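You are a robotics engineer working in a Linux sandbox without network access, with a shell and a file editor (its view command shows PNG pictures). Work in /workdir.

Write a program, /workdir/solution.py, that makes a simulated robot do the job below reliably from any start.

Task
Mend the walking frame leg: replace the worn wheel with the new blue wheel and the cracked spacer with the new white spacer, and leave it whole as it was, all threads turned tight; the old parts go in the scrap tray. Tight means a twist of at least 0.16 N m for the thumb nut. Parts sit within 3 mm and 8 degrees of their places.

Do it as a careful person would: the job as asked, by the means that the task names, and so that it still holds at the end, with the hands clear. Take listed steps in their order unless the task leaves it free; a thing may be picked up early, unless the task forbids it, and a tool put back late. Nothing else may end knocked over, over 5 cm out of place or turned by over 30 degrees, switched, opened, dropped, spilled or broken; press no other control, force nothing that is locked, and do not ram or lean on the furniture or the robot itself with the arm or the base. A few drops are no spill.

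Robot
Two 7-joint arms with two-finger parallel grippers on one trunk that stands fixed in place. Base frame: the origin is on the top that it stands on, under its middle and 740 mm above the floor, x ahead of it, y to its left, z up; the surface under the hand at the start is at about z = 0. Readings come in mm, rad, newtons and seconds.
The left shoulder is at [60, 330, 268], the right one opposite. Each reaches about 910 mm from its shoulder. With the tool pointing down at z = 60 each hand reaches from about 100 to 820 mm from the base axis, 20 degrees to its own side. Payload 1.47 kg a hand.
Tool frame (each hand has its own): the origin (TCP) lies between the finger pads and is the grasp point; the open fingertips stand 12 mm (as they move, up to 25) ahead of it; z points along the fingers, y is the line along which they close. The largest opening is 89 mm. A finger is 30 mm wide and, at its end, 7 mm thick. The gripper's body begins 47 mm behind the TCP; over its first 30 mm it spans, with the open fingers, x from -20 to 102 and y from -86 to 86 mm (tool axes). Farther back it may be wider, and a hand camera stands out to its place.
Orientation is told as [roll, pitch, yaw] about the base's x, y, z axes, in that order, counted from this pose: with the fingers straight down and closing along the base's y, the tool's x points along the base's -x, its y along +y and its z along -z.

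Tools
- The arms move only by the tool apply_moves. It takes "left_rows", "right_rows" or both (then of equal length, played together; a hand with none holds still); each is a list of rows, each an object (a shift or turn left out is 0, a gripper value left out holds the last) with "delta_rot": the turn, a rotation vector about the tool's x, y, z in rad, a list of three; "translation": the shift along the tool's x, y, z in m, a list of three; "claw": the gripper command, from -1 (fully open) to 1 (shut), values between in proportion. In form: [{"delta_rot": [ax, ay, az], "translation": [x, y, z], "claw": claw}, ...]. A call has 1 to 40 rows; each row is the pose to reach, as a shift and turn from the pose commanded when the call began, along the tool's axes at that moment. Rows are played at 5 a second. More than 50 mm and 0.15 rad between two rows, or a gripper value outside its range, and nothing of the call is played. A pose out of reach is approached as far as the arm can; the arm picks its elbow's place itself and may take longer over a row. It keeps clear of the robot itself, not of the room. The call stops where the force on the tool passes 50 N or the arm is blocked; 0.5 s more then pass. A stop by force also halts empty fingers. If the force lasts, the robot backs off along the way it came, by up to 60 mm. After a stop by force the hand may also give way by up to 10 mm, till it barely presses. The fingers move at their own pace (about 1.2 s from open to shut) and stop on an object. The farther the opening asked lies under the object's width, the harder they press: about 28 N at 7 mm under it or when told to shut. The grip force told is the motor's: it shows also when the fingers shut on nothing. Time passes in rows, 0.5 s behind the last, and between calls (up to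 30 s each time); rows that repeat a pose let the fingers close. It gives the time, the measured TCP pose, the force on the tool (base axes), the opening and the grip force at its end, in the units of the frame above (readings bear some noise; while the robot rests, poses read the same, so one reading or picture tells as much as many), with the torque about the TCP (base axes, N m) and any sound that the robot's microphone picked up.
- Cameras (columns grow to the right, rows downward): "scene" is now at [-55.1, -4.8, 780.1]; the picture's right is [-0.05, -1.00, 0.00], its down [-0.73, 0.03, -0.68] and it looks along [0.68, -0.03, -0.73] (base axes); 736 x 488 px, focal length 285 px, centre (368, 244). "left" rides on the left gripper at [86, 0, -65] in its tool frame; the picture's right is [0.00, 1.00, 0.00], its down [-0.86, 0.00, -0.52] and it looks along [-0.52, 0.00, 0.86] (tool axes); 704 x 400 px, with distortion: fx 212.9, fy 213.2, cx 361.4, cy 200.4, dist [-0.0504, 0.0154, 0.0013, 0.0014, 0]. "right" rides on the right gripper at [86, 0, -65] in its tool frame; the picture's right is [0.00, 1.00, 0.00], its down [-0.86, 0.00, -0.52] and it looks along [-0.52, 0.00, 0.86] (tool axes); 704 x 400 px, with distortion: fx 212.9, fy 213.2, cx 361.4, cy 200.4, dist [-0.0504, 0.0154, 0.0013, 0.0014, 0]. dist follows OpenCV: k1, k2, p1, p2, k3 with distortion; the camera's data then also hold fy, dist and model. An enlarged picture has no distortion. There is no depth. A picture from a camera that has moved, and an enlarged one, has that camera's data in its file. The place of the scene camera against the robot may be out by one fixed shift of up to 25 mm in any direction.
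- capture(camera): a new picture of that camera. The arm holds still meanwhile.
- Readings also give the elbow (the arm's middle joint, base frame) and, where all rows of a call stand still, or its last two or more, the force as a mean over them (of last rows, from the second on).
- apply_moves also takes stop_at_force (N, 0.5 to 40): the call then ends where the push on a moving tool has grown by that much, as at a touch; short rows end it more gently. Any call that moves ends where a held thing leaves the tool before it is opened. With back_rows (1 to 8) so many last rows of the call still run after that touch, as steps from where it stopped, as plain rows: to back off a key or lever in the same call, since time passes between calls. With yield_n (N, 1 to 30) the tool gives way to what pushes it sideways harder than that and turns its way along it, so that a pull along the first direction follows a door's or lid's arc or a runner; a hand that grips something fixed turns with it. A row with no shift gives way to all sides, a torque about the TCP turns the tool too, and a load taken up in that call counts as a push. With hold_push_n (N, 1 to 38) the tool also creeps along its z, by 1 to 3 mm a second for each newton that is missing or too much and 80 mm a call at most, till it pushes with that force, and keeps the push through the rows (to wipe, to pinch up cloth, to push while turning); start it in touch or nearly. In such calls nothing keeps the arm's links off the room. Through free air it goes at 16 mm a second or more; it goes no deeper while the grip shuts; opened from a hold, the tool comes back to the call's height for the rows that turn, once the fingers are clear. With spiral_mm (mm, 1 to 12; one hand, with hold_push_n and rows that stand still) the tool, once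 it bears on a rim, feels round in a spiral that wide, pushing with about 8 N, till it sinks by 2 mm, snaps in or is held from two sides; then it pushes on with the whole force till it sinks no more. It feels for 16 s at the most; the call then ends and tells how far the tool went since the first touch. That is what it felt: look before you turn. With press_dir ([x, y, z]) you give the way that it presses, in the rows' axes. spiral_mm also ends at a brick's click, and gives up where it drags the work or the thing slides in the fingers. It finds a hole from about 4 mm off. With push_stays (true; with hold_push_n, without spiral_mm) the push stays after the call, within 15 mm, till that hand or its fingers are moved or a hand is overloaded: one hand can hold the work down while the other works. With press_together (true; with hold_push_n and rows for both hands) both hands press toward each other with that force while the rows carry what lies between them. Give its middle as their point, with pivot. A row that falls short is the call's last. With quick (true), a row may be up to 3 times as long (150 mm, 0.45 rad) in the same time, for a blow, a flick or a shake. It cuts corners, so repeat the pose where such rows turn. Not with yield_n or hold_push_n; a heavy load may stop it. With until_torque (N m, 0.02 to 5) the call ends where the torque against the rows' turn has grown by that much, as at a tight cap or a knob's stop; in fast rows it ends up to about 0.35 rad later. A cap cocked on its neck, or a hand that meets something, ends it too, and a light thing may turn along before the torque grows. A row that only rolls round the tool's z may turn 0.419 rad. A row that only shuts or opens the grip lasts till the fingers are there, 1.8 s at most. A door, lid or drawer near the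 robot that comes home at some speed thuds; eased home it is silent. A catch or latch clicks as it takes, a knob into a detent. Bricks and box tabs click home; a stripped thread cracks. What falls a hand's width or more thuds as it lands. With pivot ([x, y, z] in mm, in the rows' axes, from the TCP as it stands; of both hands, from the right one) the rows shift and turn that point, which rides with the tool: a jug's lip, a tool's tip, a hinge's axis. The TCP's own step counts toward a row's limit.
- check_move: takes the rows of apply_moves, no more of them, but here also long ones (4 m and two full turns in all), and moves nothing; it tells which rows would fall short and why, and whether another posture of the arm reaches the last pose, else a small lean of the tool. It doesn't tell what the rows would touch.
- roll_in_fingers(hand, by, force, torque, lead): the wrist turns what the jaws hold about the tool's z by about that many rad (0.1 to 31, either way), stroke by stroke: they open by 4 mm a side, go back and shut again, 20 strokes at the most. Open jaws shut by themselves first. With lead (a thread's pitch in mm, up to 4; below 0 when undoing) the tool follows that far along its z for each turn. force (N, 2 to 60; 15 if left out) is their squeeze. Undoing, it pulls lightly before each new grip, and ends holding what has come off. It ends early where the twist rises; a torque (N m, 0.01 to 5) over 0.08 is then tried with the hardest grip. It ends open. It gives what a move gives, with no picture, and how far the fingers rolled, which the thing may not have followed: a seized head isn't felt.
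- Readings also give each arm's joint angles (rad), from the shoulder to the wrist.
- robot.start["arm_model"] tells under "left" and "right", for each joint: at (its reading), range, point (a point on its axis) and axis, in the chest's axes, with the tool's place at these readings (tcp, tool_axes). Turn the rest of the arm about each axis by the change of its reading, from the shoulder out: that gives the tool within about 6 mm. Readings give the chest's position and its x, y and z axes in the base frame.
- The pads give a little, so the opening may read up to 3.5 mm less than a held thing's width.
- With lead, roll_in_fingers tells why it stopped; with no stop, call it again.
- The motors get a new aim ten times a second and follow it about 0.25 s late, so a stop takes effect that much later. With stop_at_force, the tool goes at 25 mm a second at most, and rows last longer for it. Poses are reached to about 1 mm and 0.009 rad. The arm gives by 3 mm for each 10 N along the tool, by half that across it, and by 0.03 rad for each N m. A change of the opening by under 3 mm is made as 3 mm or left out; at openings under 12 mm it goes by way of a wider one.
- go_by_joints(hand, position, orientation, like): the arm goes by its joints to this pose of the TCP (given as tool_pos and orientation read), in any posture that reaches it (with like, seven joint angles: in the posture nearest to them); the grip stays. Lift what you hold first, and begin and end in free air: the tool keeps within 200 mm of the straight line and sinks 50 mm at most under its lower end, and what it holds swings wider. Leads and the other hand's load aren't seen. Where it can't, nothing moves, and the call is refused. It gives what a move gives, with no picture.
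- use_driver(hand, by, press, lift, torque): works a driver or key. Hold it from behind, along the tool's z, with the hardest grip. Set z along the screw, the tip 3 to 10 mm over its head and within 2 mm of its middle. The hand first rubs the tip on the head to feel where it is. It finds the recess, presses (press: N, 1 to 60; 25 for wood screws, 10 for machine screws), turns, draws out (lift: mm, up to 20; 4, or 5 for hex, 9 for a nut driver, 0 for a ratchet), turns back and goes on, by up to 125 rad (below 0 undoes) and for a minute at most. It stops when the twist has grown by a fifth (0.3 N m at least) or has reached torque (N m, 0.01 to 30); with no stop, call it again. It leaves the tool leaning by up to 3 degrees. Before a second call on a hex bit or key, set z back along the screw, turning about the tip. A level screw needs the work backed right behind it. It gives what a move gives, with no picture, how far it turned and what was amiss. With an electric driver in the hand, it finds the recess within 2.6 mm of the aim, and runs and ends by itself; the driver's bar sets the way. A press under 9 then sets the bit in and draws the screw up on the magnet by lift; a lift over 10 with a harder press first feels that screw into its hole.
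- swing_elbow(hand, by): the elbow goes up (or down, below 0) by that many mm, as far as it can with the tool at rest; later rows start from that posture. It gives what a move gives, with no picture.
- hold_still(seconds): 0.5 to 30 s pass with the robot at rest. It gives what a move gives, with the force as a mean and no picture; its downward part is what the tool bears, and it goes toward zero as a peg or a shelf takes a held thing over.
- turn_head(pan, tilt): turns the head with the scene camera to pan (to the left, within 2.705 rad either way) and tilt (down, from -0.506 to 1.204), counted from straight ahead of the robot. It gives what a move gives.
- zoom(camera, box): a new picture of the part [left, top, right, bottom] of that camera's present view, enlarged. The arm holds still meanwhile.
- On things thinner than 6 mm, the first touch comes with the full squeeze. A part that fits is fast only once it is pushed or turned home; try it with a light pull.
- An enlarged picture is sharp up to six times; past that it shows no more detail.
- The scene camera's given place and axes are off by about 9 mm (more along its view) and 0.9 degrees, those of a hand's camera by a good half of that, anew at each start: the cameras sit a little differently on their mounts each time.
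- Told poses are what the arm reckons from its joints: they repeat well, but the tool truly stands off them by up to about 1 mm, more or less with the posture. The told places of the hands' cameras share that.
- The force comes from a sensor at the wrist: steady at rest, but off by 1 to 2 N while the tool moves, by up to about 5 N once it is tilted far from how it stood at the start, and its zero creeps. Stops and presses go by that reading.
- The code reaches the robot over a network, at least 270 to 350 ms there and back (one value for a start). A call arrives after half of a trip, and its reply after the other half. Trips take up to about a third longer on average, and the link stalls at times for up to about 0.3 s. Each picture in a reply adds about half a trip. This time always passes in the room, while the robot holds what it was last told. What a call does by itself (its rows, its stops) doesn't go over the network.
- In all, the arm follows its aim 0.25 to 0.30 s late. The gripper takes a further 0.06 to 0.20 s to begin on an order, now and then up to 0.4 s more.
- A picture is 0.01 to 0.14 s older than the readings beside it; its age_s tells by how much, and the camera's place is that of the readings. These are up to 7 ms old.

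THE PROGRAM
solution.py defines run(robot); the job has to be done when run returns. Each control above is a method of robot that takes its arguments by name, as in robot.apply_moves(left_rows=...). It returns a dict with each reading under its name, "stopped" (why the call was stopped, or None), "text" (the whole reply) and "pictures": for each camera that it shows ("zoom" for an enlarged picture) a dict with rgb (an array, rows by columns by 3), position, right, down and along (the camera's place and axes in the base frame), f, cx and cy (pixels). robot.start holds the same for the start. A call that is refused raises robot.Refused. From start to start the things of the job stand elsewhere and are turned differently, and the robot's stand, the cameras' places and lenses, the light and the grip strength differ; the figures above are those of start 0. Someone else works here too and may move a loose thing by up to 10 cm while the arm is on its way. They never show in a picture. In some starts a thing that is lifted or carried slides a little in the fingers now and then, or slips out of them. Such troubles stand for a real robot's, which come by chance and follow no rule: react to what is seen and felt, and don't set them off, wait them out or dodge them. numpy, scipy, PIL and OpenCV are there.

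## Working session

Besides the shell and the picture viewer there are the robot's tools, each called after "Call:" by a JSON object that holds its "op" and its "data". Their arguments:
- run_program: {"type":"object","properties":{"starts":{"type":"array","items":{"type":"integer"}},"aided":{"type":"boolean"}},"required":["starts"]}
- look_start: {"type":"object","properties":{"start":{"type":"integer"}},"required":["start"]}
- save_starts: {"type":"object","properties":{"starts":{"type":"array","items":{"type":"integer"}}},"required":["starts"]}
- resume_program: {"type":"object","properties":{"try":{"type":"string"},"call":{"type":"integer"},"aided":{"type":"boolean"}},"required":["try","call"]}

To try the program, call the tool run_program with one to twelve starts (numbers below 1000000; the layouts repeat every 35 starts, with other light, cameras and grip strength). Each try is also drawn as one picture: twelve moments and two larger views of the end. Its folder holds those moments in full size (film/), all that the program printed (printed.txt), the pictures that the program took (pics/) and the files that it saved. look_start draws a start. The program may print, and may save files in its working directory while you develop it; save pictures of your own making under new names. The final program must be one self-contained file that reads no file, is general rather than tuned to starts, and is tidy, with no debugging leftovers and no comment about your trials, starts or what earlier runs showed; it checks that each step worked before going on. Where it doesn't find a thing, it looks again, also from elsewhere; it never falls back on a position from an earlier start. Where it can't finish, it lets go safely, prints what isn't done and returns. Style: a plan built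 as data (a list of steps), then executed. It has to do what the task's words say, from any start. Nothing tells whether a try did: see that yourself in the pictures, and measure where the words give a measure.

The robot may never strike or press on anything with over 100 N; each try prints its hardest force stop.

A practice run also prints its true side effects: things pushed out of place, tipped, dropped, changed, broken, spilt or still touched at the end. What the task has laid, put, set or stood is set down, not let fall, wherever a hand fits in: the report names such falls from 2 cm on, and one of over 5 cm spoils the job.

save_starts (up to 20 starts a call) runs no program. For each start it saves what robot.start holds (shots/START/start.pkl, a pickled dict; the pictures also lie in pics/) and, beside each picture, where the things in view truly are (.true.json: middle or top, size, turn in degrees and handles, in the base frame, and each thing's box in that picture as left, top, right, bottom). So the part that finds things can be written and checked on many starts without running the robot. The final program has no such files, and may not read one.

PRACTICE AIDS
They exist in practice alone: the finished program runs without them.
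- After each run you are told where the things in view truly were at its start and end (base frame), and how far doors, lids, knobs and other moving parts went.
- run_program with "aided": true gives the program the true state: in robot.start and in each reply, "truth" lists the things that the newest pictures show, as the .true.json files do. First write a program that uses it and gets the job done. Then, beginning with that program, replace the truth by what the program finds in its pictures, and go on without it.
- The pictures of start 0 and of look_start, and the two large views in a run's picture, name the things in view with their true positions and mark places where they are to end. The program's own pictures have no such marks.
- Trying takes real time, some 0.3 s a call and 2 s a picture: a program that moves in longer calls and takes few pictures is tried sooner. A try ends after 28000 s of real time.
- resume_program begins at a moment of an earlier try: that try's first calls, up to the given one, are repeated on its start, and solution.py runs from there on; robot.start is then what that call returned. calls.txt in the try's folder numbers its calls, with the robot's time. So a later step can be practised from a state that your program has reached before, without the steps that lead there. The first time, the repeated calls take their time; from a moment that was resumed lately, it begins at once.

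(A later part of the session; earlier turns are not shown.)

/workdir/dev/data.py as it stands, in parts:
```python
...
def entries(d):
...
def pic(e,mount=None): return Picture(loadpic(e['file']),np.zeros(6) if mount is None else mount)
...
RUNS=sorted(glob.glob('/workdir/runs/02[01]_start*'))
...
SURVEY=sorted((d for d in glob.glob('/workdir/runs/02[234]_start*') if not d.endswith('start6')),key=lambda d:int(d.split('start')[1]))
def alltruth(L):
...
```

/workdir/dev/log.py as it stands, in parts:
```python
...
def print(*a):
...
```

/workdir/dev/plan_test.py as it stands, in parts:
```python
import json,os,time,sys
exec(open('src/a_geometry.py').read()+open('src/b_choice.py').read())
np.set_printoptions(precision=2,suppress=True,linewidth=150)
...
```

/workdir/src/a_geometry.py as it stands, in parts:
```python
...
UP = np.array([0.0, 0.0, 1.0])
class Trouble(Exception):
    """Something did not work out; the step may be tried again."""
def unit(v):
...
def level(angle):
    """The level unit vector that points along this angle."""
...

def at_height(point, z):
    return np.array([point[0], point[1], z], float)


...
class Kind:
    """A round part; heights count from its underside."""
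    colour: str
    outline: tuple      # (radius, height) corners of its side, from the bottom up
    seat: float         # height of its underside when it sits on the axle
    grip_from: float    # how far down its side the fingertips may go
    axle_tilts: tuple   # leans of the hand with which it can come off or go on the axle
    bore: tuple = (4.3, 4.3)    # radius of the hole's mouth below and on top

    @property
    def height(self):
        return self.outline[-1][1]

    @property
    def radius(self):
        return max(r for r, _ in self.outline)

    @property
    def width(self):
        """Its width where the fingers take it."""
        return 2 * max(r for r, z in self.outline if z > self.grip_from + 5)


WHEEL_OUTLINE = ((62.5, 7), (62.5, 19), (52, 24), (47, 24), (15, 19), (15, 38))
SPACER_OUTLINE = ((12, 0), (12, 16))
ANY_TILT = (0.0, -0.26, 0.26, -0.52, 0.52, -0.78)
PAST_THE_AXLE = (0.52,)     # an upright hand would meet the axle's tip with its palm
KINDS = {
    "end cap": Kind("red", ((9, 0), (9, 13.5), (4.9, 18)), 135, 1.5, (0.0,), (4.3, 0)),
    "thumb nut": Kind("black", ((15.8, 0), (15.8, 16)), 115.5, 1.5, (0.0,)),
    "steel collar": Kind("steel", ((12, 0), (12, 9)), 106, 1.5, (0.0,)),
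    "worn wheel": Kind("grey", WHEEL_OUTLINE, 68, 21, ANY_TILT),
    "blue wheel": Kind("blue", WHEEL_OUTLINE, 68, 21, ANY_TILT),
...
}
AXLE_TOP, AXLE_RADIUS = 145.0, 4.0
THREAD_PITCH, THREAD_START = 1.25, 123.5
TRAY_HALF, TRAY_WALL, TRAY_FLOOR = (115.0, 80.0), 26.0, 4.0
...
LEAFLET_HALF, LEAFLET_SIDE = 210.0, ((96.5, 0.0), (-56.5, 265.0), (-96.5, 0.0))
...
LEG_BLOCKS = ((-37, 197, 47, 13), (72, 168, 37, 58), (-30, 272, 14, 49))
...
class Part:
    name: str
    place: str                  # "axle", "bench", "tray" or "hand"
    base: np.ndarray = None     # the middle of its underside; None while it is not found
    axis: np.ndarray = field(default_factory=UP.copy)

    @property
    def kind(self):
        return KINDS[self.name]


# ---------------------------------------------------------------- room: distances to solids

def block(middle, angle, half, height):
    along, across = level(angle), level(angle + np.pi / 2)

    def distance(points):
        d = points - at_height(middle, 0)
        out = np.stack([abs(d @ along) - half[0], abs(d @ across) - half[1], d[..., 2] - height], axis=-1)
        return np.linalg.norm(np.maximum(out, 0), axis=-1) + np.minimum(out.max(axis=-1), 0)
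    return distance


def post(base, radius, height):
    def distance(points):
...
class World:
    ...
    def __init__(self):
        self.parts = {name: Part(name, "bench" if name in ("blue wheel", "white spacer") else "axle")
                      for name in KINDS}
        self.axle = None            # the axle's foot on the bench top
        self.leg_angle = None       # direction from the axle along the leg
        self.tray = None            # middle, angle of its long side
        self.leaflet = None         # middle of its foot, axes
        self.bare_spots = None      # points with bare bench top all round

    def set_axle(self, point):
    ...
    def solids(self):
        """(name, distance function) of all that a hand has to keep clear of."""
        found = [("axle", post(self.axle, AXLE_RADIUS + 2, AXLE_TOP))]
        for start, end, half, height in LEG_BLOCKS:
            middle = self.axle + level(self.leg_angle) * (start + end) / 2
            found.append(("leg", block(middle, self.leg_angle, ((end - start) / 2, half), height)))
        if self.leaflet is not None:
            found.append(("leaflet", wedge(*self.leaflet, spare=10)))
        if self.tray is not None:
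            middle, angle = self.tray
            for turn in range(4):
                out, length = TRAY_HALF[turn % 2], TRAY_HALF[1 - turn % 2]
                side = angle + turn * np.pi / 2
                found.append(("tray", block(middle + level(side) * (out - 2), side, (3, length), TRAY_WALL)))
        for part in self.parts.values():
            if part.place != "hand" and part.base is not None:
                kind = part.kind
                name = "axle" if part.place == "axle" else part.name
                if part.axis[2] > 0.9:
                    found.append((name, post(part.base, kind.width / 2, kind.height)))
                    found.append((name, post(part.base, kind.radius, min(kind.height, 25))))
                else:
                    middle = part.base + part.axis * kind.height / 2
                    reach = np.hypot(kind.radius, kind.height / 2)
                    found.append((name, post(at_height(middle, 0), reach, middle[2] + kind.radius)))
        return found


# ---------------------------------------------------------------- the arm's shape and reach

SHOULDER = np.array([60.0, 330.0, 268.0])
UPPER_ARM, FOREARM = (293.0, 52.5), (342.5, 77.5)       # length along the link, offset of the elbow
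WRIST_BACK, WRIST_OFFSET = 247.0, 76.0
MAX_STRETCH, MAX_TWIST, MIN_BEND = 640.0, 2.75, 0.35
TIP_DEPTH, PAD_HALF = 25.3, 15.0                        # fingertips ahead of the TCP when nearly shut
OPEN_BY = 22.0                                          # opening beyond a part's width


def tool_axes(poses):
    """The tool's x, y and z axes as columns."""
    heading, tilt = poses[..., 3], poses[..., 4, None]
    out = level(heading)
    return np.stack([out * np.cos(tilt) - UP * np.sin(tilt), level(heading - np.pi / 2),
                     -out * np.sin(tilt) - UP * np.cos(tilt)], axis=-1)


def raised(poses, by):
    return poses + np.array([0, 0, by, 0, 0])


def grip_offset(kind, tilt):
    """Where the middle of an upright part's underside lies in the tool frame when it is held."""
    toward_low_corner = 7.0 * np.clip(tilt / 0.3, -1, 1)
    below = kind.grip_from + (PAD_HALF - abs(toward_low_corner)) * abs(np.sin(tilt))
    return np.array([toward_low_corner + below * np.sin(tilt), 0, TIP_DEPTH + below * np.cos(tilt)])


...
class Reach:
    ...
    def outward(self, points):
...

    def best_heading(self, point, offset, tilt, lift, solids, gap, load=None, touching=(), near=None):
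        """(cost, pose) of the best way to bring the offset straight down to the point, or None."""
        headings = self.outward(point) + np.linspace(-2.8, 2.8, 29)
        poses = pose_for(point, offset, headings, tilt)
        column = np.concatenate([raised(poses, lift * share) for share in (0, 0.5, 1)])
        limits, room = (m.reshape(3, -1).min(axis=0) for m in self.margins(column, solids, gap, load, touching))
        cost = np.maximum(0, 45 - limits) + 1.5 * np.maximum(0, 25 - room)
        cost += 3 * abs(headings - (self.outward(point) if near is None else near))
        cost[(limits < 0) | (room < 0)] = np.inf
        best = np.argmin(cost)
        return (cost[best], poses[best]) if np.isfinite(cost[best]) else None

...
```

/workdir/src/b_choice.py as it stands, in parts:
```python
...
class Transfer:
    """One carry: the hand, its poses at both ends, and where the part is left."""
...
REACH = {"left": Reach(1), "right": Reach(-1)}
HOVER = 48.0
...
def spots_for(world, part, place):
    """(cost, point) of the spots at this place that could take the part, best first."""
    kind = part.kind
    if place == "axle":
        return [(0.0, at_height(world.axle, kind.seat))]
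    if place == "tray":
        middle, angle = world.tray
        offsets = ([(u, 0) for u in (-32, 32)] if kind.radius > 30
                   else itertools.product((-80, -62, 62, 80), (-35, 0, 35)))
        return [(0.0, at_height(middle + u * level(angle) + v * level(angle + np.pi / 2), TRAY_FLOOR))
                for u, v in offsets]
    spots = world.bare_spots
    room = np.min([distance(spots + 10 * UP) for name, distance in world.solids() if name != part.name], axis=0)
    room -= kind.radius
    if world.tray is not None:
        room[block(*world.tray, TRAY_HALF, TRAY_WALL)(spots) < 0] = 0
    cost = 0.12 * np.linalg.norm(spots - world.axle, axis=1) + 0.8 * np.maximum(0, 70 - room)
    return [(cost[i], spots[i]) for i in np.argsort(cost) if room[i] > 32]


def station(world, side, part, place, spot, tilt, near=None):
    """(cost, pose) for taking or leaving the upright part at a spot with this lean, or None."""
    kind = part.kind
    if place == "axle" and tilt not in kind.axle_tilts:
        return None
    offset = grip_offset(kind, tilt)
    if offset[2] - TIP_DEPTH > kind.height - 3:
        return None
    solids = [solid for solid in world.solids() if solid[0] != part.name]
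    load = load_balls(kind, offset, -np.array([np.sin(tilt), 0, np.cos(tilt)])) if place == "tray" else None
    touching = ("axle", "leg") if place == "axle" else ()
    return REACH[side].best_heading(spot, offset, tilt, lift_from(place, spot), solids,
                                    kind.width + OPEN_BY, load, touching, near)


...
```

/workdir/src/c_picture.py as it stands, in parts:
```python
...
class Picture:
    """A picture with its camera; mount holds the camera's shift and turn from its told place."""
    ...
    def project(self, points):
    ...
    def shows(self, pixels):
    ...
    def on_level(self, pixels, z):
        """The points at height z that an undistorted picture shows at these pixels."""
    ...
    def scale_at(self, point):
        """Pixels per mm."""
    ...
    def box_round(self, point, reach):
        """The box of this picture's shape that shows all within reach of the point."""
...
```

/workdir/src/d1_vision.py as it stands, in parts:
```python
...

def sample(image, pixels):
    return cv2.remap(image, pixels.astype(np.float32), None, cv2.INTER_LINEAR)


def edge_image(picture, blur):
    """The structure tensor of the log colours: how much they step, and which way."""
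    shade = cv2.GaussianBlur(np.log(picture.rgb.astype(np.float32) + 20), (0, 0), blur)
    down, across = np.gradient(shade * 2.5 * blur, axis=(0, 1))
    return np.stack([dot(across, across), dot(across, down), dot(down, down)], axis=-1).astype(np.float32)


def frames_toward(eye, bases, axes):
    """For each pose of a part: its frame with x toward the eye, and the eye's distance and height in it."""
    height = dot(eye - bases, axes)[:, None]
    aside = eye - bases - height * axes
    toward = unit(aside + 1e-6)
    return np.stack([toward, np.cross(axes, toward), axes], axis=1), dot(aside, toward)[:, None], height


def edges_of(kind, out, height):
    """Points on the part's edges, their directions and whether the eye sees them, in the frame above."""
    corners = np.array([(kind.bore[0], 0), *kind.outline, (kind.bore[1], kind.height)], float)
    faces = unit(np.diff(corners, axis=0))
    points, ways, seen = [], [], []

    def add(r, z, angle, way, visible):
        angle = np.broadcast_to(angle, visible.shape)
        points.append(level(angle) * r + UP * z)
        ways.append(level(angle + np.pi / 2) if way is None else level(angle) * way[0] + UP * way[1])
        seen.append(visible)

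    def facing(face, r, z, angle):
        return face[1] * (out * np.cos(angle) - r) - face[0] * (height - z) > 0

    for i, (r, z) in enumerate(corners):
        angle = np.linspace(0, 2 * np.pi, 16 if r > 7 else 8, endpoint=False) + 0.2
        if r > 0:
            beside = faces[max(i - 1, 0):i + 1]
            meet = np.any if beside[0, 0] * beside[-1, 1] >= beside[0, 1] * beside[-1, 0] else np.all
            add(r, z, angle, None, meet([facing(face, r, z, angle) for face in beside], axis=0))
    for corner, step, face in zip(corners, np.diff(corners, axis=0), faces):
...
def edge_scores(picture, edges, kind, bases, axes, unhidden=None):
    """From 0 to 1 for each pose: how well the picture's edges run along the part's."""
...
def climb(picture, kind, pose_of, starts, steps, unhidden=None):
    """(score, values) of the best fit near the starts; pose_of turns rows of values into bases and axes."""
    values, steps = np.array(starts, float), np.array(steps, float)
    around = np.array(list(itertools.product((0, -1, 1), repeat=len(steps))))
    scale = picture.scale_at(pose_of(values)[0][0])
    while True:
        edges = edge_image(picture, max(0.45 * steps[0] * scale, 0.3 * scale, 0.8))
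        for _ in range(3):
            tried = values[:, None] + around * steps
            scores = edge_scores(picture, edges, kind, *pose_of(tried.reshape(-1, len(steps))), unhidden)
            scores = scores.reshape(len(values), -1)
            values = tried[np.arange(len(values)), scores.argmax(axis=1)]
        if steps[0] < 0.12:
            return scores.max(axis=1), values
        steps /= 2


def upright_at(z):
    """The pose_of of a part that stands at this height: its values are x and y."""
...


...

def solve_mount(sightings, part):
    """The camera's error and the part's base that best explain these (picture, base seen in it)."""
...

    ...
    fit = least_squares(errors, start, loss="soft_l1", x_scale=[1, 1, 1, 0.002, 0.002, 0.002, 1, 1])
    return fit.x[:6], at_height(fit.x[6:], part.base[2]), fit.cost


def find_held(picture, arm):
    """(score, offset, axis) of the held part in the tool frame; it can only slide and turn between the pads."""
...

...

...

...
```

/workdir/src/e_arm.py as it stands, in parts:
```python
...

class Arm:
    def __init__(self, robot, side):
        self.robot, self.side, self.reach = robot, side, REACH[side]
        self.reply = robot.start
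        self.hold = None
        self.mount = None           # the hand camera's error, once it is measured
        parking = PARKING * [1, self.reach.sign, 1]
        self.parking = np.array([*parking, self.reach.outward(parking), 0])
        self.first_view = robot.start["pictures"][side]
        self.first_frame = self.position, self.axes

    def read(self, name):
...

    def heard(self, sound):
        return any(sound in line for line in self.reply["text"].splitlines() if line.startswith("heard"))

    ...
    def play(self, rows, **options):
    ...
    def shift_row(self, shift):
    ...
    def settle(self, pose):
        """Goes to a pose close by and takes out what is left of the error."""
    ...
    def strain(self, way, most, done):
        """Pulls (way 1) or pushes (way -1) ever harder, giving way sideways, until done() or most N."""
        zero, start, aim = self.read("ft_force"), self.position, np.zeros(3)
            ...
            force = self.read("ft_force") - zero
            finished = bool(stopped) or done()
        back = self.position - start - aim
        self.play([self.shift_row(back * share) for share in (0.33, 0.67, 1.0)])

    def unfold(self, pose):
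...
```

```bash
cd /workdir && cat > t.py <<'E'
exec(open('dev/data.py').read())
for d in RUNS:
    row=[]
    for e in entries(d):
        if e['why'][1]=='look_in_hand' and e['hold'][0] in e['truth']:
            n=e['hold'][0]; k=KINDS[n]; t=e['truth'][n]
            c=(np.array(t['centre'])-e['position'])@e['axes']; err=c-(e['hold'][1]+e['hold'][2]*k.height/2)
            if t['tilt']>2 or abs(err[[0,2]]).max()>2: row.append(f"{n.split()[0][:4]}{n.split()[1][:3]}/{e['why'][2][:5]} {err[0]:.0f},{err[2]:.0f} t{t['tilt']}")
    print(d[-8:],'; '.join(row))
E
python3 t.py
```

```text
0_start0 
_start13 
0_start3 
1_start1 thumnut/_take 0,3 t1; cracspa/_feel 2,-3 t2
_start10 thumnut/_take -1,3 t1
_start11 
_start12 
_start14 
_start16 cracspa/_feel 0,-3 t1
1_start2 
1_start3 
1_start4 
1_start5 endcap/_take 0,2 t3; endcap/_feel -1,2 t3; thumnut/_take -2,5 t1; bluewhe/threa -1,2 t0
1_start7 
1_start8 steecol/threa 0,3 t0
```

```bash
cd /workdir && python3 - <<'E'
s=open('src/a_geometry.py').read()
s=s.replace('''    axis: np.ndarray = field(default_factory=UP.copy)

    @property
    def kind(self):
        return KINDS[self.name]
''','''    axis: np.ndarray = field(default_factory=UP.copy)
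    fast: bool = False          # screwed or pressed home
    lost_at: np.ndarray = None  # where to begin looking for it

    @property
    def kind(self):
        return KINDS[self.name]

    @property
    def middle(self):
        return self.base + self.axis * self.kind.height / 2

    @property
    def upright(self):
        return self.axis[2] > 0.9

    def lose(self, point):
        self.place, self.base, self.axis, self.lost_at = "bench", None, UP.copy(), at_height(point, 0)
''')
s=s.replace('''place: str                  # "axle", "bench", "tray" or "hand"''','''place: str                  # "axle", "bench", "tray", "hand", or "perch": on top of something else''')
s=s.replace('''        return 2 * max(r for r, z in self.outline if z > self.grip_from + 5)
''','''        return 2 * max(r for r, z in self.outline if z > self.grip_from + 5)

    def under_middle(self, upness):
        """How far it reaches below its middle when its axis has this upward share."""
        return abs(upness) * self.height / 2 + np.sqrt(max(1 - upness ** 2, 0)) * self.radius
''')
s=s.replace('''        self.parts = {name: Part(name, "bench" if name in ("blue wheel", "white spacer") else "axle")
                      for name in KINDS}
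''','''        self.parts = {name: Part(name, "bench" if name in NEW_PARTS else "axle", fast=name in FASTENERS)
                      for name in KINDS}
''')
s=s.replace('''AXLE_TOP, AXLE_RADIUS =''','''NEW_PARTS, FASTENERS = ("blue wheel", "white spacer"), ("end cap", "thumb nut")
AXLE_TOP, AXLE_RADIUS =''')
s=s.replace('''        self.bare_spots = None      # points with bare bench top all round
''','''        self.bare_spots = None      # points on the bench top, and how far it is bare all round each
''')
s=s.replace('''                if part.axis[2] > 0.9:
''','''                if part.upright:
''').replace('''                    middle = part.base + part.axis * kind.height / 2
                    reach = np.hypot(kind.radius, kind.height / 2)
                    found.append((name, post(at_height(middle, 0), reach, middle[2] + kind.radius)))
        return found
''','''                    reach = np.hypot(kind.radius, kind.height / 2)
                    found.append((name, post(at_height(part.middle, 0), reach, part.middle[2] + kind.radius)))
        return found

    def in_tray(self, points):
        return block(*self.tray, TRAY_HALF, np.inf)(points) < 0

    def floor_under(self, point):
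        start, end, half, plate_top = LEG_BLOCKS[0]
        along, across = (point - self.axle) @ level(self.leg_angle + np.array([0, np.pi / 2])).T
        if start < along < end and abs(across) < half:
            return plate_top
        return TRAY_FLOOR if self.in_tray(point) else 0.0

    def hides(self, part, point, eye):
        """Whether another thing takes up this point or stands between it and the eye."""
        sight = point + np.outer(np.arange(0, 400, 5), unit(eye - point))
        return any(distance(sight).min() < 0 for name, distance in self.solids()
                   if name not in (part.name, "tray", "leg"))

    def patches(self, near):
        """Points whose surroundings cover the bench, the nearest first."""
        grid = [self.axle + (x, y, 0) for x in (-240, 0, 240) for y in range(-480, 481, 240)]
        return [near, *sorted(grid, key=lambda point: np.linalg.norm(point - near))]
''')
s=s.replace('''    def best_heading(self, point, offset, tilt, lift, solids, gap, load=None, touching=(), near=None):
        """(cost, pose) of the best way to bring the offset straight down to the point, or None."""
        headings = self.outward(point) + np.linspace(-2.8, 2.8, 29)
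''','''    def best_heading(self, point, offset, tilt, lift, solids, gap, load=None, touching=(), near=None, only=None):
        """(cost, pose) of the best way to bring the offset straight down to the point, or None."""
        turns = np.linspace(-2.8, 2.8, 29) if only is None else wrapped(only - self.outward(point) + np.array([0.0]))
        headings = self.outward(point) + turns
''')
s=s.replace('''def at_height(point, z):''','''def wrapped(angle):
    return (angle + np.pi) % (2 * np.pi) - np.pi


def at_height(point, z):''')
s=s.replace('''def grip_offset(kind, tilt):''','''def downward(tilt):
    """Straight down, in the frame of a tool with this lean."""
    return np.array([np.sin(tilt), 0, np.cos(tilt)])


def grip_offset(kind, tilt):''')
open('src/a_geometry.py','w').write(s)

s=open('src/b_choice.py').read()
s=s.replace('''    spots = world.bare_spots
    room = np.min([distance(spots + 10 * UP) for name, distance in world.solids() if name != part.name], axis=0)
    room -= kind.radius
    if world.tray is not None:
        room[block(*world.tray, TRAY_HALF, TRAY_WALL)(spots) < 0] = 0
''','''    spots, bare = world.bare_spots
    spots = spots[(bare > kind.radius + 15) & ~world.in_tray(spots)]
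    room = np.min([distance(spots + 10 * UP) for name, distance in world.solids() if name != part.name], axis=0)
    room -= kind.radius
''')
s=s.replace("-np.array([np.sin(tilt), 0, np.cos(tilt)]))","-downward(tilt))")
s+='''

# Leans of the hand for taking a part that has fallen over and for leaving it, nearly upright, to settle.
RIGHTING_TILTS = ((0.26, -0.9), (0.0, -1.05), (0.52, -0.78), (-0.78, 0.52), (-0.52, 0.52), (0.0, 0.0))


def righting_grip(part, upness, take_tilt, put_tilt):
    """Where in the tool frame the fallen part's middle should lie so that the fingertips stay off the bench."""
    middles = np.array([(x, 0, z) for x in range(-8, 9) for z in range(12, 24)], float)

    def fingers_below(tilt, part_upness):
        corner = PAD_HALF * abs(np.sin(tilt)) + TIP_DEPTH * np.cos(tilt)
        return corner - middles @ downward(tilt) - part.kind.under_middle(part_upness)
    cost = np.maximum(fingers_below(put_tilt, upness), 0) + 0.6 * middles[:, 2] + 0.2 * abs(middles[:, 0])
    return middles[np.argmin(cost + 10 * np.maximum(fingers_below(take_tilt, part.axis[2]) + 1.2, 0))]


def choose_righting(world, part, side_costs):
    """The best carry that stands a fallen part up on the bench, or at least brings it into the open."""
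    kind, options = part.kind, []
    solids = [solid for solid in world.solids() if solid[0] != part.name]
    bearing = np.arctan2(part.axis[1], part.axis[0])
    headings = (bearing, bearing + np.pi) if abs(part.axis[2]) < 0.9 else (None,)
    spots = [spot for _, spot in spots_for(world, part, "bench")[:60:4]]
    for (side, reach), (take_tilt, put_tilt), heading in itertools.product(REACH.items(), RIGHTING_TILTS, headings):
        axis = part.axis @ tool_axes(np.array([0, 0, 0, heading or 0.0, take_tilt]))
        upness = -axis @ downward(put_tilt)
        upness = abs(upness) if kind.bore[1] else upness
        grip = righting_grip(part, upness, take_tilt, put_tilt)
        take = reach.best_heading(part.middle, grip, take_tilt, HOVER, solids, kind.width + OPEN_BY, only=heading)
        for spot in spots if take and upness >= part.axis[2] - 0.01 else ():
            if put := reach.best_heading(spot + UP * (kind.height / 2 + 4), grip, put_tilt, HOVER, solids,
                                         kind.width + OPEN_BY, near=take[1][3]):
                cost = take[0] + put[0] + side_costs[side] + 300 * (1 - upness) + 4 * grip[2]
                options.append(Transfer(side, take[1], put[1], "bench", spot, cost))
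    if not options:
        raise Trouble(f"no hand can take the fallen {part.name}")
    return min(options, key=lambda option: option.cost)
'''
open('src/b_choice.py','w').write(s)

s=open('src/d1_vision.py').read()
a=s.index('def upright_at(z):'); s=s[:a]+'''def looks_like(picture, kind, base, axis):
    """Whether the body there (of a wheel, the hub) has the part's colour."""
    one = unit(np.cross(axis, [0.6, 0.8, 0.01]))
    ring = level(np.arange(12) * np.pi / 6) @ [one, np.cross(axis, one), axis] * 0.8 * kind.width / 2
    ends = [base + ring + axis * z for z in (kind.grip_from, kind.height - 1)]
    inside = filled(picture, [picture.project(np.vstack(ends))])
    low, high = np.transpose(COLOURS[kind.colour])
    return inside.any() and all(abs(np.median(tones(picture.rgb[inside]), axis=0) - (low + high) / 2) < (high - low) / 2)


def resting_at(kind, z, upness):
    """The pose_of of a part on a level at height z; its values are its middle's x and y, and its bearing."""
    def pose_of(values):
        axes = level(values[:, 2]) * np.sqrt(1 - upness ** 2) + UP * upness
        return np.insert(values[:, :2], 2, z + kind.under_middle(upness), axis=1) - axes * kind.height / 2, axes
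    return pose_of


def candidates(picture, kind, point, reach, upness=1):
    """(score, base, axis) of the best fits of a part that rests within reach of the point, at its height.

    upness is 1 for a part that stands, 0 for one that lies on its side and -1 for one upside down.
    """
    scale = picture.scale_at(point)
    step = max(1.7 / scale, 1.5, kind.radius / 20)
    span = np.arange(-reach, reach + 1, step)
    places = point[:2] + np.stack(np.meshgrid(span, span), axis=-1).reshape(-1, 2)
    pose_of, edges = resting_at(kind, point[2], upness), edge_image(picture, 0.5 * step * scale)
    bearings = [0] if upness else np.arange(0, np.pi * (1 if kind.bore[1] else 2), np.pi / 8)
    scores = np.array([edge_scores(picture, edges, kind, *pose_of(np.insert(places, 2, bearing, axis=1)))
                       for bearing in bearings])
    best = scores.max(axis=0).reshape(len(span), -1)
    peaks = np.flatnonzero(best == cv2.dilate(best, np.ones((5, 5))))
    peaks = peaks[np.argsort(-best.flat[peaks])[:int(3 + reach / 15)]]
    starts = np.column_stack([places[peaks], np.take(bearings, scores[:, peaks].argmax(axis=0))])
    scores, values = climb(picture, kind, pose_of, starts, [step / 2, step / 2, 0 if upness else 0.2])
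    return [fit for fit in zip(scores, *pose_of(values)) if looks_like(picture, kind, *fit[1:])]


def find_part(picture, world, part, point, reach):
    """(score, base, axis) of the part's best fit near the point, however it rests; the score is 0 if there is none."""
    kind, fits = part.kind, [(0.0, None, None)]
    for upness in (1,) if kind.radius > 30 else (1, 0) if kind.bore[1] else (1, 0, -1):
        for score, base, axis in candidates(picture, kind, point, reach, upness):
            top = base + axis * kind.height / 2 + UP * kind.under_middle(upness) * 0.8
            if not world.hides(part, top, picture.eye):
                fits.append((score, base, axis))
    return max(fits, key=lambda fit: fit[0])


def slid(picture, kind, base, axis, ways, starts, steps, unhidden=None):
    """(score, base) of the best fit of a part that can only shift along these ways."""
    def pose_of(values):
        return base + values @ ways, np.tile(axis, (len(values), 1))
    scores, values = climb(picture, kind, pose_of, starts, steps, unhidden)
    base = base + values[scores.argmax()] @ ways
    return scores.max() * looks_like(picture, kind, base, axis), base


def sized_up(picture, kind, base, axis):
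    """A fit in which the part's distance is free too; its size in the picture tells that."""
    ray = unit(base + axis * kind.height / 2 - picture.eye)
    side = unit(np.cross(ray, UP))
    return slid(picture, kind, base, axis, np.array([side, np.cross(ray, side), ray]), [[0, 0, 0]], [1, 1, 5])


def find_on_axle(picture, kind, axle):
    """(score, base) of the part's best fit at any height from its seat to the axle's tip."""
    ways = np.array([UP, unit(np.cross(axle - picture.eye, UP))])
    return slid(picture, kind, axle, UP, ways, [(z, 0) for z in np.arange(kind.seat, AXLE_TOP + 1, 3)], [1, 0.7])


def find_held(picture, arm):
    """(score, offset) of the held part, which may have sunk a little between the pads."""
    hold, position, axes = arm.hold, arm.position, arm.axes

    def unhidden(points):
        _, y, z = np.moveaxis((points - position) @ axes, -1, 0)
        return (abs(y) < hold.gap / 2 - 1) | (abs(y) > hold.gap / 2 + 15) & (z > TIP_DEPTH)
    ways = np.array([downward(0.4), [0, 1, 0]]) @ axes.T
    score, base = slid(picture, hold.part.kind, arm.held_base, axes @ hold.axis, ways,
                       [(sunk, 0) for sunk in range(-4, 11, 2)], [0.7, 0.4], unhidden)
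    return score, (base - position) @ axes * [1, 0, 1]


'''+s[s.index('def solve_mount'):s.index('def find_held')].rstrip()+'\n'
s=s.replace("    return fit.x[:6], at_height(fit.x[6:], part.base[2]), fit.cost","    return fit.x[:6], at_height(fit.x[6:], part.base[2])")
s=s.replace("itertools.product((0, -1, 1), repeat=len(steps))","itertools.product(*[(0, -1, 1) if step else (0,) for step in steps])")
s=s.replace('''def sample(image, pixels):
    return cv2.remap(image, pixels.astype(np.float32), None, cv2.INTER_LINEAR)
''','''# Limits of warmth, greenness and brightness (see tones).
COLOURS = {
    "red": ((0.5, 2.5), (-1.0, -0.2), (0, 9)),
    "yellow": ((0.5, 2.0), (0.1, 0.6), (0, 9)),
    "blue": ((-2.0, -0.25), (-0.25, 0.1), (0, 9)),
    "black": ((-0.25, 0.5), (-0.15, 0.18), (0, 4.6)),
    "grey": ((-0.2, 0.55), (-0.15, 0.2), (0, 9)),
    "steel": ((-0.25, 0.55), (-0.15, 0.2), (3.6, 9)),
    "white": ((-0.2, 0.55), (-0.15, 0.2), (4.1, 9)),
}
''')
open('src/d1_vision.py','w').write(s)

s=open('src/c_picture.py').read()
s+='''

def sample(image, pixels):
    return cv2.remap(image, pixels.astype(np.float32), None, cv2.INTER_LINEAR)


def tones(rgb):
    """Warmth, greenness and brightness of colours, as logs of ratios."""
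    red, green, blue = np.moveaxis(np.log(rgb.astype(np.float32) + 8), -1, 0)
    return np.stack([red - blue, green - (red + blue) / 2, (red + green + blue) / 3], axis=-1)


def filled(picture, outlines):
    """The mask of what lies within the convex hulls of these sets of pixels."""
    mask = np.zeros(picture.rgb.shape[:2], np.uint8)
    for pixels in outlines:
        cv2.fillConvexPoly(mask, cv2.convexHull(np.int32(pixels * 16)), 1, shift=4)
    return mask > 0


class Camera:
    """Takes enlarged pictures; its view tells what it would show as it stands."""

    def __init__(self, robot, name):
        self.robot, self.name, self.mount = robot, name, np.zeros(6)
        self.view_data = robot.start["pictures"][name]

    @property
    def view(self):
        return Picture(self.view_data, self.mount)

    def faces(self, point):
        view = self.view
        return view.shows(view.project(point)) and unit(view.eye - point)[2] > 0.45

    def picture(self, point, reach):
        """An enlarged picture of all within reach of the point."""
        reply = self.robot.zoom(camera=self.name, box=self.view.box_round(point, reach))
        return Picture(reply["pictures"]["zoom"], self.mount)
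'''
open('src/c_picture.py','w').write(s)

s=open('src/e_arm.py').read()
s=s.replace('class Arm:\n    def __init__(self, robot, side):\n        self.robot, self.side, self.reach = robot, side, REACH[side]\n','class Arm(Camera):\n    """An arm, with the camera on its hand."""\n\n    def __init__(self, robot, side):\n        super().__init__(robot, side)\n        self.side, self.reach = side, REACH[side]\n')
s=s.replace("        self.mount = None           # the hand camera's error, once it is measured\n","        self.calibrated = False\n")
s=s.replace('''        self.first_view = robot.start["pictures"][side]\n''','')
s=s[:s.index("    @property\n    def view(self):")]+'''    @property
    def view(self):
        position, axes = self.first_frame
        turn, first = self.axes @ axes.T, self.view_data
        return Picture({**first, "position": self.position + turn @ (first["position"] - position),
                        **{name: turn @ first[name] for name in ("right", "down", "along")}}, self.mount)
'''
s=s.replace('''    def heard(self, sound):''','''    @property
    def held_middle(self):
        return self.held_base + self.axes @ self.hold.axis * self.hold.part.kind.height / 2

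    @property
    def held_lowest(self):
        return self.held_middle[2] - self.hold.part.kind.under_middle((self.axes @ self.hold.axis)[2])

    @property
    def lost_hold(self):
        return self.hold is not None and abs(self.gap - self.hold.gap) > 4

    def heard(self, sound):''')
s=s.replace('''        back = self.position - start - aim
        self.play([self.shift_row(back * share) for share in (0.33, 0.67, 1.0)])
''','''        self.play([{}] * 2)
        if np.linalg.norm(self.read("ft_force") - zero) > 3:
            back = self.position - start - aim
            self.play([self.shift_row(back * share) for share in (0.33, 0.67, 1.0)])
        return finished
''').replace('''until done() or most N."""''','''up to most N; tells if done()."""''').replace('''            finished = bool(stopped) or done()
''','''            finished = done()
            if stopped:
                break
''')
open('src/e_arm.py','w').write(s)
E
cat > src/d2_scene.py <<'E'


# ---------------------------------------------------------------- finding the big things by their colours

WORK_AREA = np.array([[x, y, 0] for x in range(450, 800, 20) for y in range(-450, 450, 20)], float)


def blobs(mask, least):
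    """The pixels of each connected patch that has at least so many, the largest first."""
    _, labels, stats, _ = cv2.connectedComponentsWithStats(mask.astype(np.uint8))
    sizes = stats[:, cv2.CC_STAT_AREA]
    return [np.argwhere(labels == i)[:, ::-1] for i in np.argsort(-sizes) if i > 0 and sizes[i] >= least]


def box_corners(along, across, height):
    return np.array(list(itertools.product(along, across, (0, height))), float)


def fit_outline(picture, worth, bodies, starts, steps):
    """(x, y, angle) at which the convex bodies cover the pixels of most worth, and their mean worth."""
    def covered(place):
        axes = Rotation.from_euler("z", place[2]).as_matrix()
        return worth[filled(picture, [picture.project(body @ axes.T + at_height(place, 0)) for body in bodies])]

    def gain(place):
        return covered(place).sum()
    best, steps = max(np.array(starts, float), key=gain), np.diag(steps)
    for halvings in np.repeat(range(6), 5):
        best = max([best, *(best + steps / 2 ** halvings), *(best - steps / 2 ** halvings)], key=gain)
    return best, gain(best) / max(len(covered(best)), 1)


def find_tray(picture, other=0.3):
    """(middle, angle) of the green tray, or None; other is what pixels of other colours count against it."""
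    green = tones(cv2.GaussianBlur(picture.rgb, (0, 0), 0.8))[..., 1] > 0.27
    for patch in blobs(green, 300)[:1]:
        middle = picture.on_level(patch.mean(axis=0), TRAY_WALL / 2)
        starts = [(*middle[:2], angle) for angle in np.arange(0, np.pi, 0.2)]
        body = box_corners(*np.outer(TRAY_HALF, (-1, 1)), TRAY_WALL)
        place, worth = fit_outline(picture, np.where(green, 1, -other), [body], starts, [16, 16, 0.1])
        if worth > 0.2:
            return at_height(place, 0), place[2]
    return None


class Survey:
    """A picture of the whole bench, sorted by colour."""

    def __init__(self, picture):
        self.picture = picture
        tone = tones(cv2.GaussianBlur(picture.rgb, (0, 0), 0.8))
        tone -= np.median(sample(tone, picture.project(WORK_AREA)[None])[0], axis=0)
        warm, green, bright = np.moveaxis(tone, -1, 0)
        self.bare = (abs(warm) < 0.17) & (abs(green) < 0.07) & (abs(bright + 0.1) < 0.7)
        bench = filled(picture, blobs(self.bare, 1)[:1])
        self.red = bench & (warm > 0.7) & (green < -0.25)
        self.wood = bench & (warm > 0.9) & (green > -0.25)
        self.cream = bench & (warm > 0.17) & (warm < 0.8) & (abs(green) < 0.12) & (bright > -0.7)

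    def axle(self):
        """The axle is under the red cap that has a wheel below it."""
        wheel, cap = KINDS["worn wheel"], KINDS["end cap"]
        spots = [self.picture.on_level(blob.mean(axis=0), cap.seat + cap.height / 2) for blob in blobs(self.red, 12)]
        if spots:
            scores, _ = climb(self.picture, wheel, resting_at(wheel, wheel.seat, 1), spots, [3, 3, 0])
            if scores.max() > 0.2:
                return at_height(spots[scores.argmax()], 0)
        raise Trouble("the leg is not in sight")

    def leg_angle(self, axle):
        bodies = [box_corners((start, end), (-half, half), height) for start, end, half, height in LEG_BLOCKS[:2]]
        starts = [(*axle[:2], angle) for angle in np.arange(-np.pi, np.pi, 0.1)]
        return fit_outline(self.picture, self.wood - 0.3 * self.bare, bodies, starts, [0, 0, 0.05])[0][2]

    def leaflet(self):
        foot, top, heel = ([(u, v, z) for v in (-LEAFLET_HALF, LEAFLET_HALF)] for u, z in LEAFLET_SIDE)
        starts = list(itertools.product(range(200, 600, 40), range(-400, 401, 50), (-0.3, 0, 0.3)))
        place, worth = fit_outline(self.picture, 1.0 * self.cream - self.bare, np.array([foot + top, foot + heel]),
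                                   starts, [20, 20, 0.15])
        if worth < 0.6:
            raise Trouble("the leaflet does not stand on its foot")
        return at_height(place, 0), Rotation.from_euler("z", place[2]).as_matrix()

    def bare_spots(self, axle):
        """Points round the axle, and how far the bench is bare all round each."""
        step = 5
        points = axle + np.stack(np.meshgrid(range(-400, 401, step), range(-600, 601, step), 0), axis=-1)[:, :, 0]
        bare = sample(cv2.medianBlur(self.bare.astype(np.uint8), 5), self.picture.project(points))
        room = step * cv2.distanceTransform(np.pad(bare, 1), cv2.DIST_L2, 5)[1:-1, 1:-1]
        return points[::5, ::5].reshape(-1, 3), room[::5, ::5].ravel()

    def tell(self, world):
        world.leg_angle, world.leaflet = self.leg_angle(world.axle), self.leaflet()
        world.tray, world.bare_spots = find_tray(self.picture), self.bare_spots(world.axle)
        if world.tray is None:
            raise Trouble("the scrap tray is not in sight")
E
cat > t.py <<'E'
exec(open('dev/data.py').read())
w=lambda x,m=180:(x+m/2)%m-m/2
M={};rows=[]
for d in SURVEY:
    L=entries(d); T=alltruth(L); p=pic(L[1]); S=Survey(p); ax=at_height(T['worn wheel']['centre'],0)
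    a=S.axle(); cap=Part('end cap','axle',ax+UP*135); sg=[]
    for i,e in enumerate(e for e in L if 'calibrate' in e['why']):
        q=pic(e); s,b,axis=max(candidates(q,cap.kind,cap.base,25),key=lambda c:c[0]); sg.append((q,sized_up(q,cap.kind,b,axis)[1]))
    m,b=solve_mount(sg,cap); M[d]=m
    ray=unit(a+UP*144-p.eye); off=cap.middle-p.eye; off-=ray*(off@ray)
    S=Survey(Picture(p.data,np.r_[off@p.axes,0,0,0])); tt=T['scrap tray']; tc=at_height(tt.get('top',tt.get('centre')),0)
    out=[]
    for e in L[2:]:
        q=pic(e,m)
        if e['cam']!='scene' and q.focal[0]<230 and q.shows(q.project(box_corners((-130,130),(-130,130),26)+tc)).all():
            f=find_tray(q); out.append(f and (*(f[0]-tc)[:2].round(),round(w(np.degrees(f[1])-tt['yaw'])),round(np.linalg.norm(q.eye-tc))))
    print(d[-7:],(b-cap.base)[:2].round(1),'leg',round(np.degrees(S.leg_angle(ax))+90),*[o and np.array(o).astype(int) for o in out])
pickle.dump(M,open('dev/mounts2.pkl','wb'))
E
time python3 t.py
```

```text
_start0 [-0.7  1.6] leg 4 [  3  -1   0 621]
_start1 [1.1 1.1] leg 5 [  5  -1   1 610]
_start2 [-1.7 -0.3] leg 2 [ -2  -5   0 536] [  3  -1  -2 580]
_start3 [-1.  -0.8] leg 3 [ -2  -4   0 523]
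_start4 [-0.8  0.7] leg 2 [  1  -2   0 542]
_start5 [-0.1 -0.5] leg -4 [  3  -3  -1 604]
_start7 [-1.  -0.4] leg -4 [  1  -6  -1 586]
_start8 [0.6 0.5] leg 3 [  4  -2   0 576]
_start9 [0.2 0.6] leg 3 [-42  31 -90 595]
start10 [-0.7  1. ] leg 2 [  2  -5  -1 599]
start11 [-1.6  0.5] leg 5 [  1   2   0 544]
start12 [-0.2 -0. ] leg 3 [ -2   0  -3 625]
start13 [0.9 0.2] leg 3 [ -3  -2   1 645]
start14 [ 0.2 -0. ] leg 2 [  1  -2   1 548] [  3  -3   1 596]
start16 [ 1.  -0.6] leg -4 [  5  -7   0 597]
start17 [ 0.  -1.3] leg 2 [ -5  -6  -2 553] [  1  -9  -1 599]
start18 [-0.8 -0.5] leg 2 [ -3  -3  -2 562] [ -2  -6  -1 588]
start19 [-0.7 -0.1] leg 4 [  3  -5  -1 597]
start20 [0.5 0.4] leg 3 [  4  -4   1 592]
start21 [-0.1 -1.8] leg 2 [  4  -5   0 588]
start22 [-0.2 -0.2] leg -5 [-11   2  -9 672]
start23 [ 0.5 -0.5] leg 1 [  6  -1   0 624]
start24 [ 0.4 -0.3] leg 3 [ 11   7   7 679]
start25 [ 0.8 -0. ] leg 2 [ 27   9  20 667]
start26 [0.8 0.2] leg 3 [  1  -5   0 606]
start27 [ 0.6 -0.1] leg -7 [-14  -4 -11 659]
start29 [ 0.9 -0.1] leg 3 [ -3  -8   0 582]
start30 [0.8 1. ] leg 1 [ -4  -4  -2 631]
start31 [ 0.3 -0. ] leg 2 [  4  -2  -1 530]
start32 [0.2 1. ] leg 0 [-18  29 -38 661]
start33 [ 0.2 -0.5] leg 0 [ -4  -5   0 571] [ -1  -3   0 611]
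start34 [0.8 0.4] leg 3 [ -6  -4   0 658]
start63 [ 0.7 -1.5] leg 3 [  4  -7  -1 564]
real	1m28.955s
user	1m20.041s
sys	0m8.018s
```

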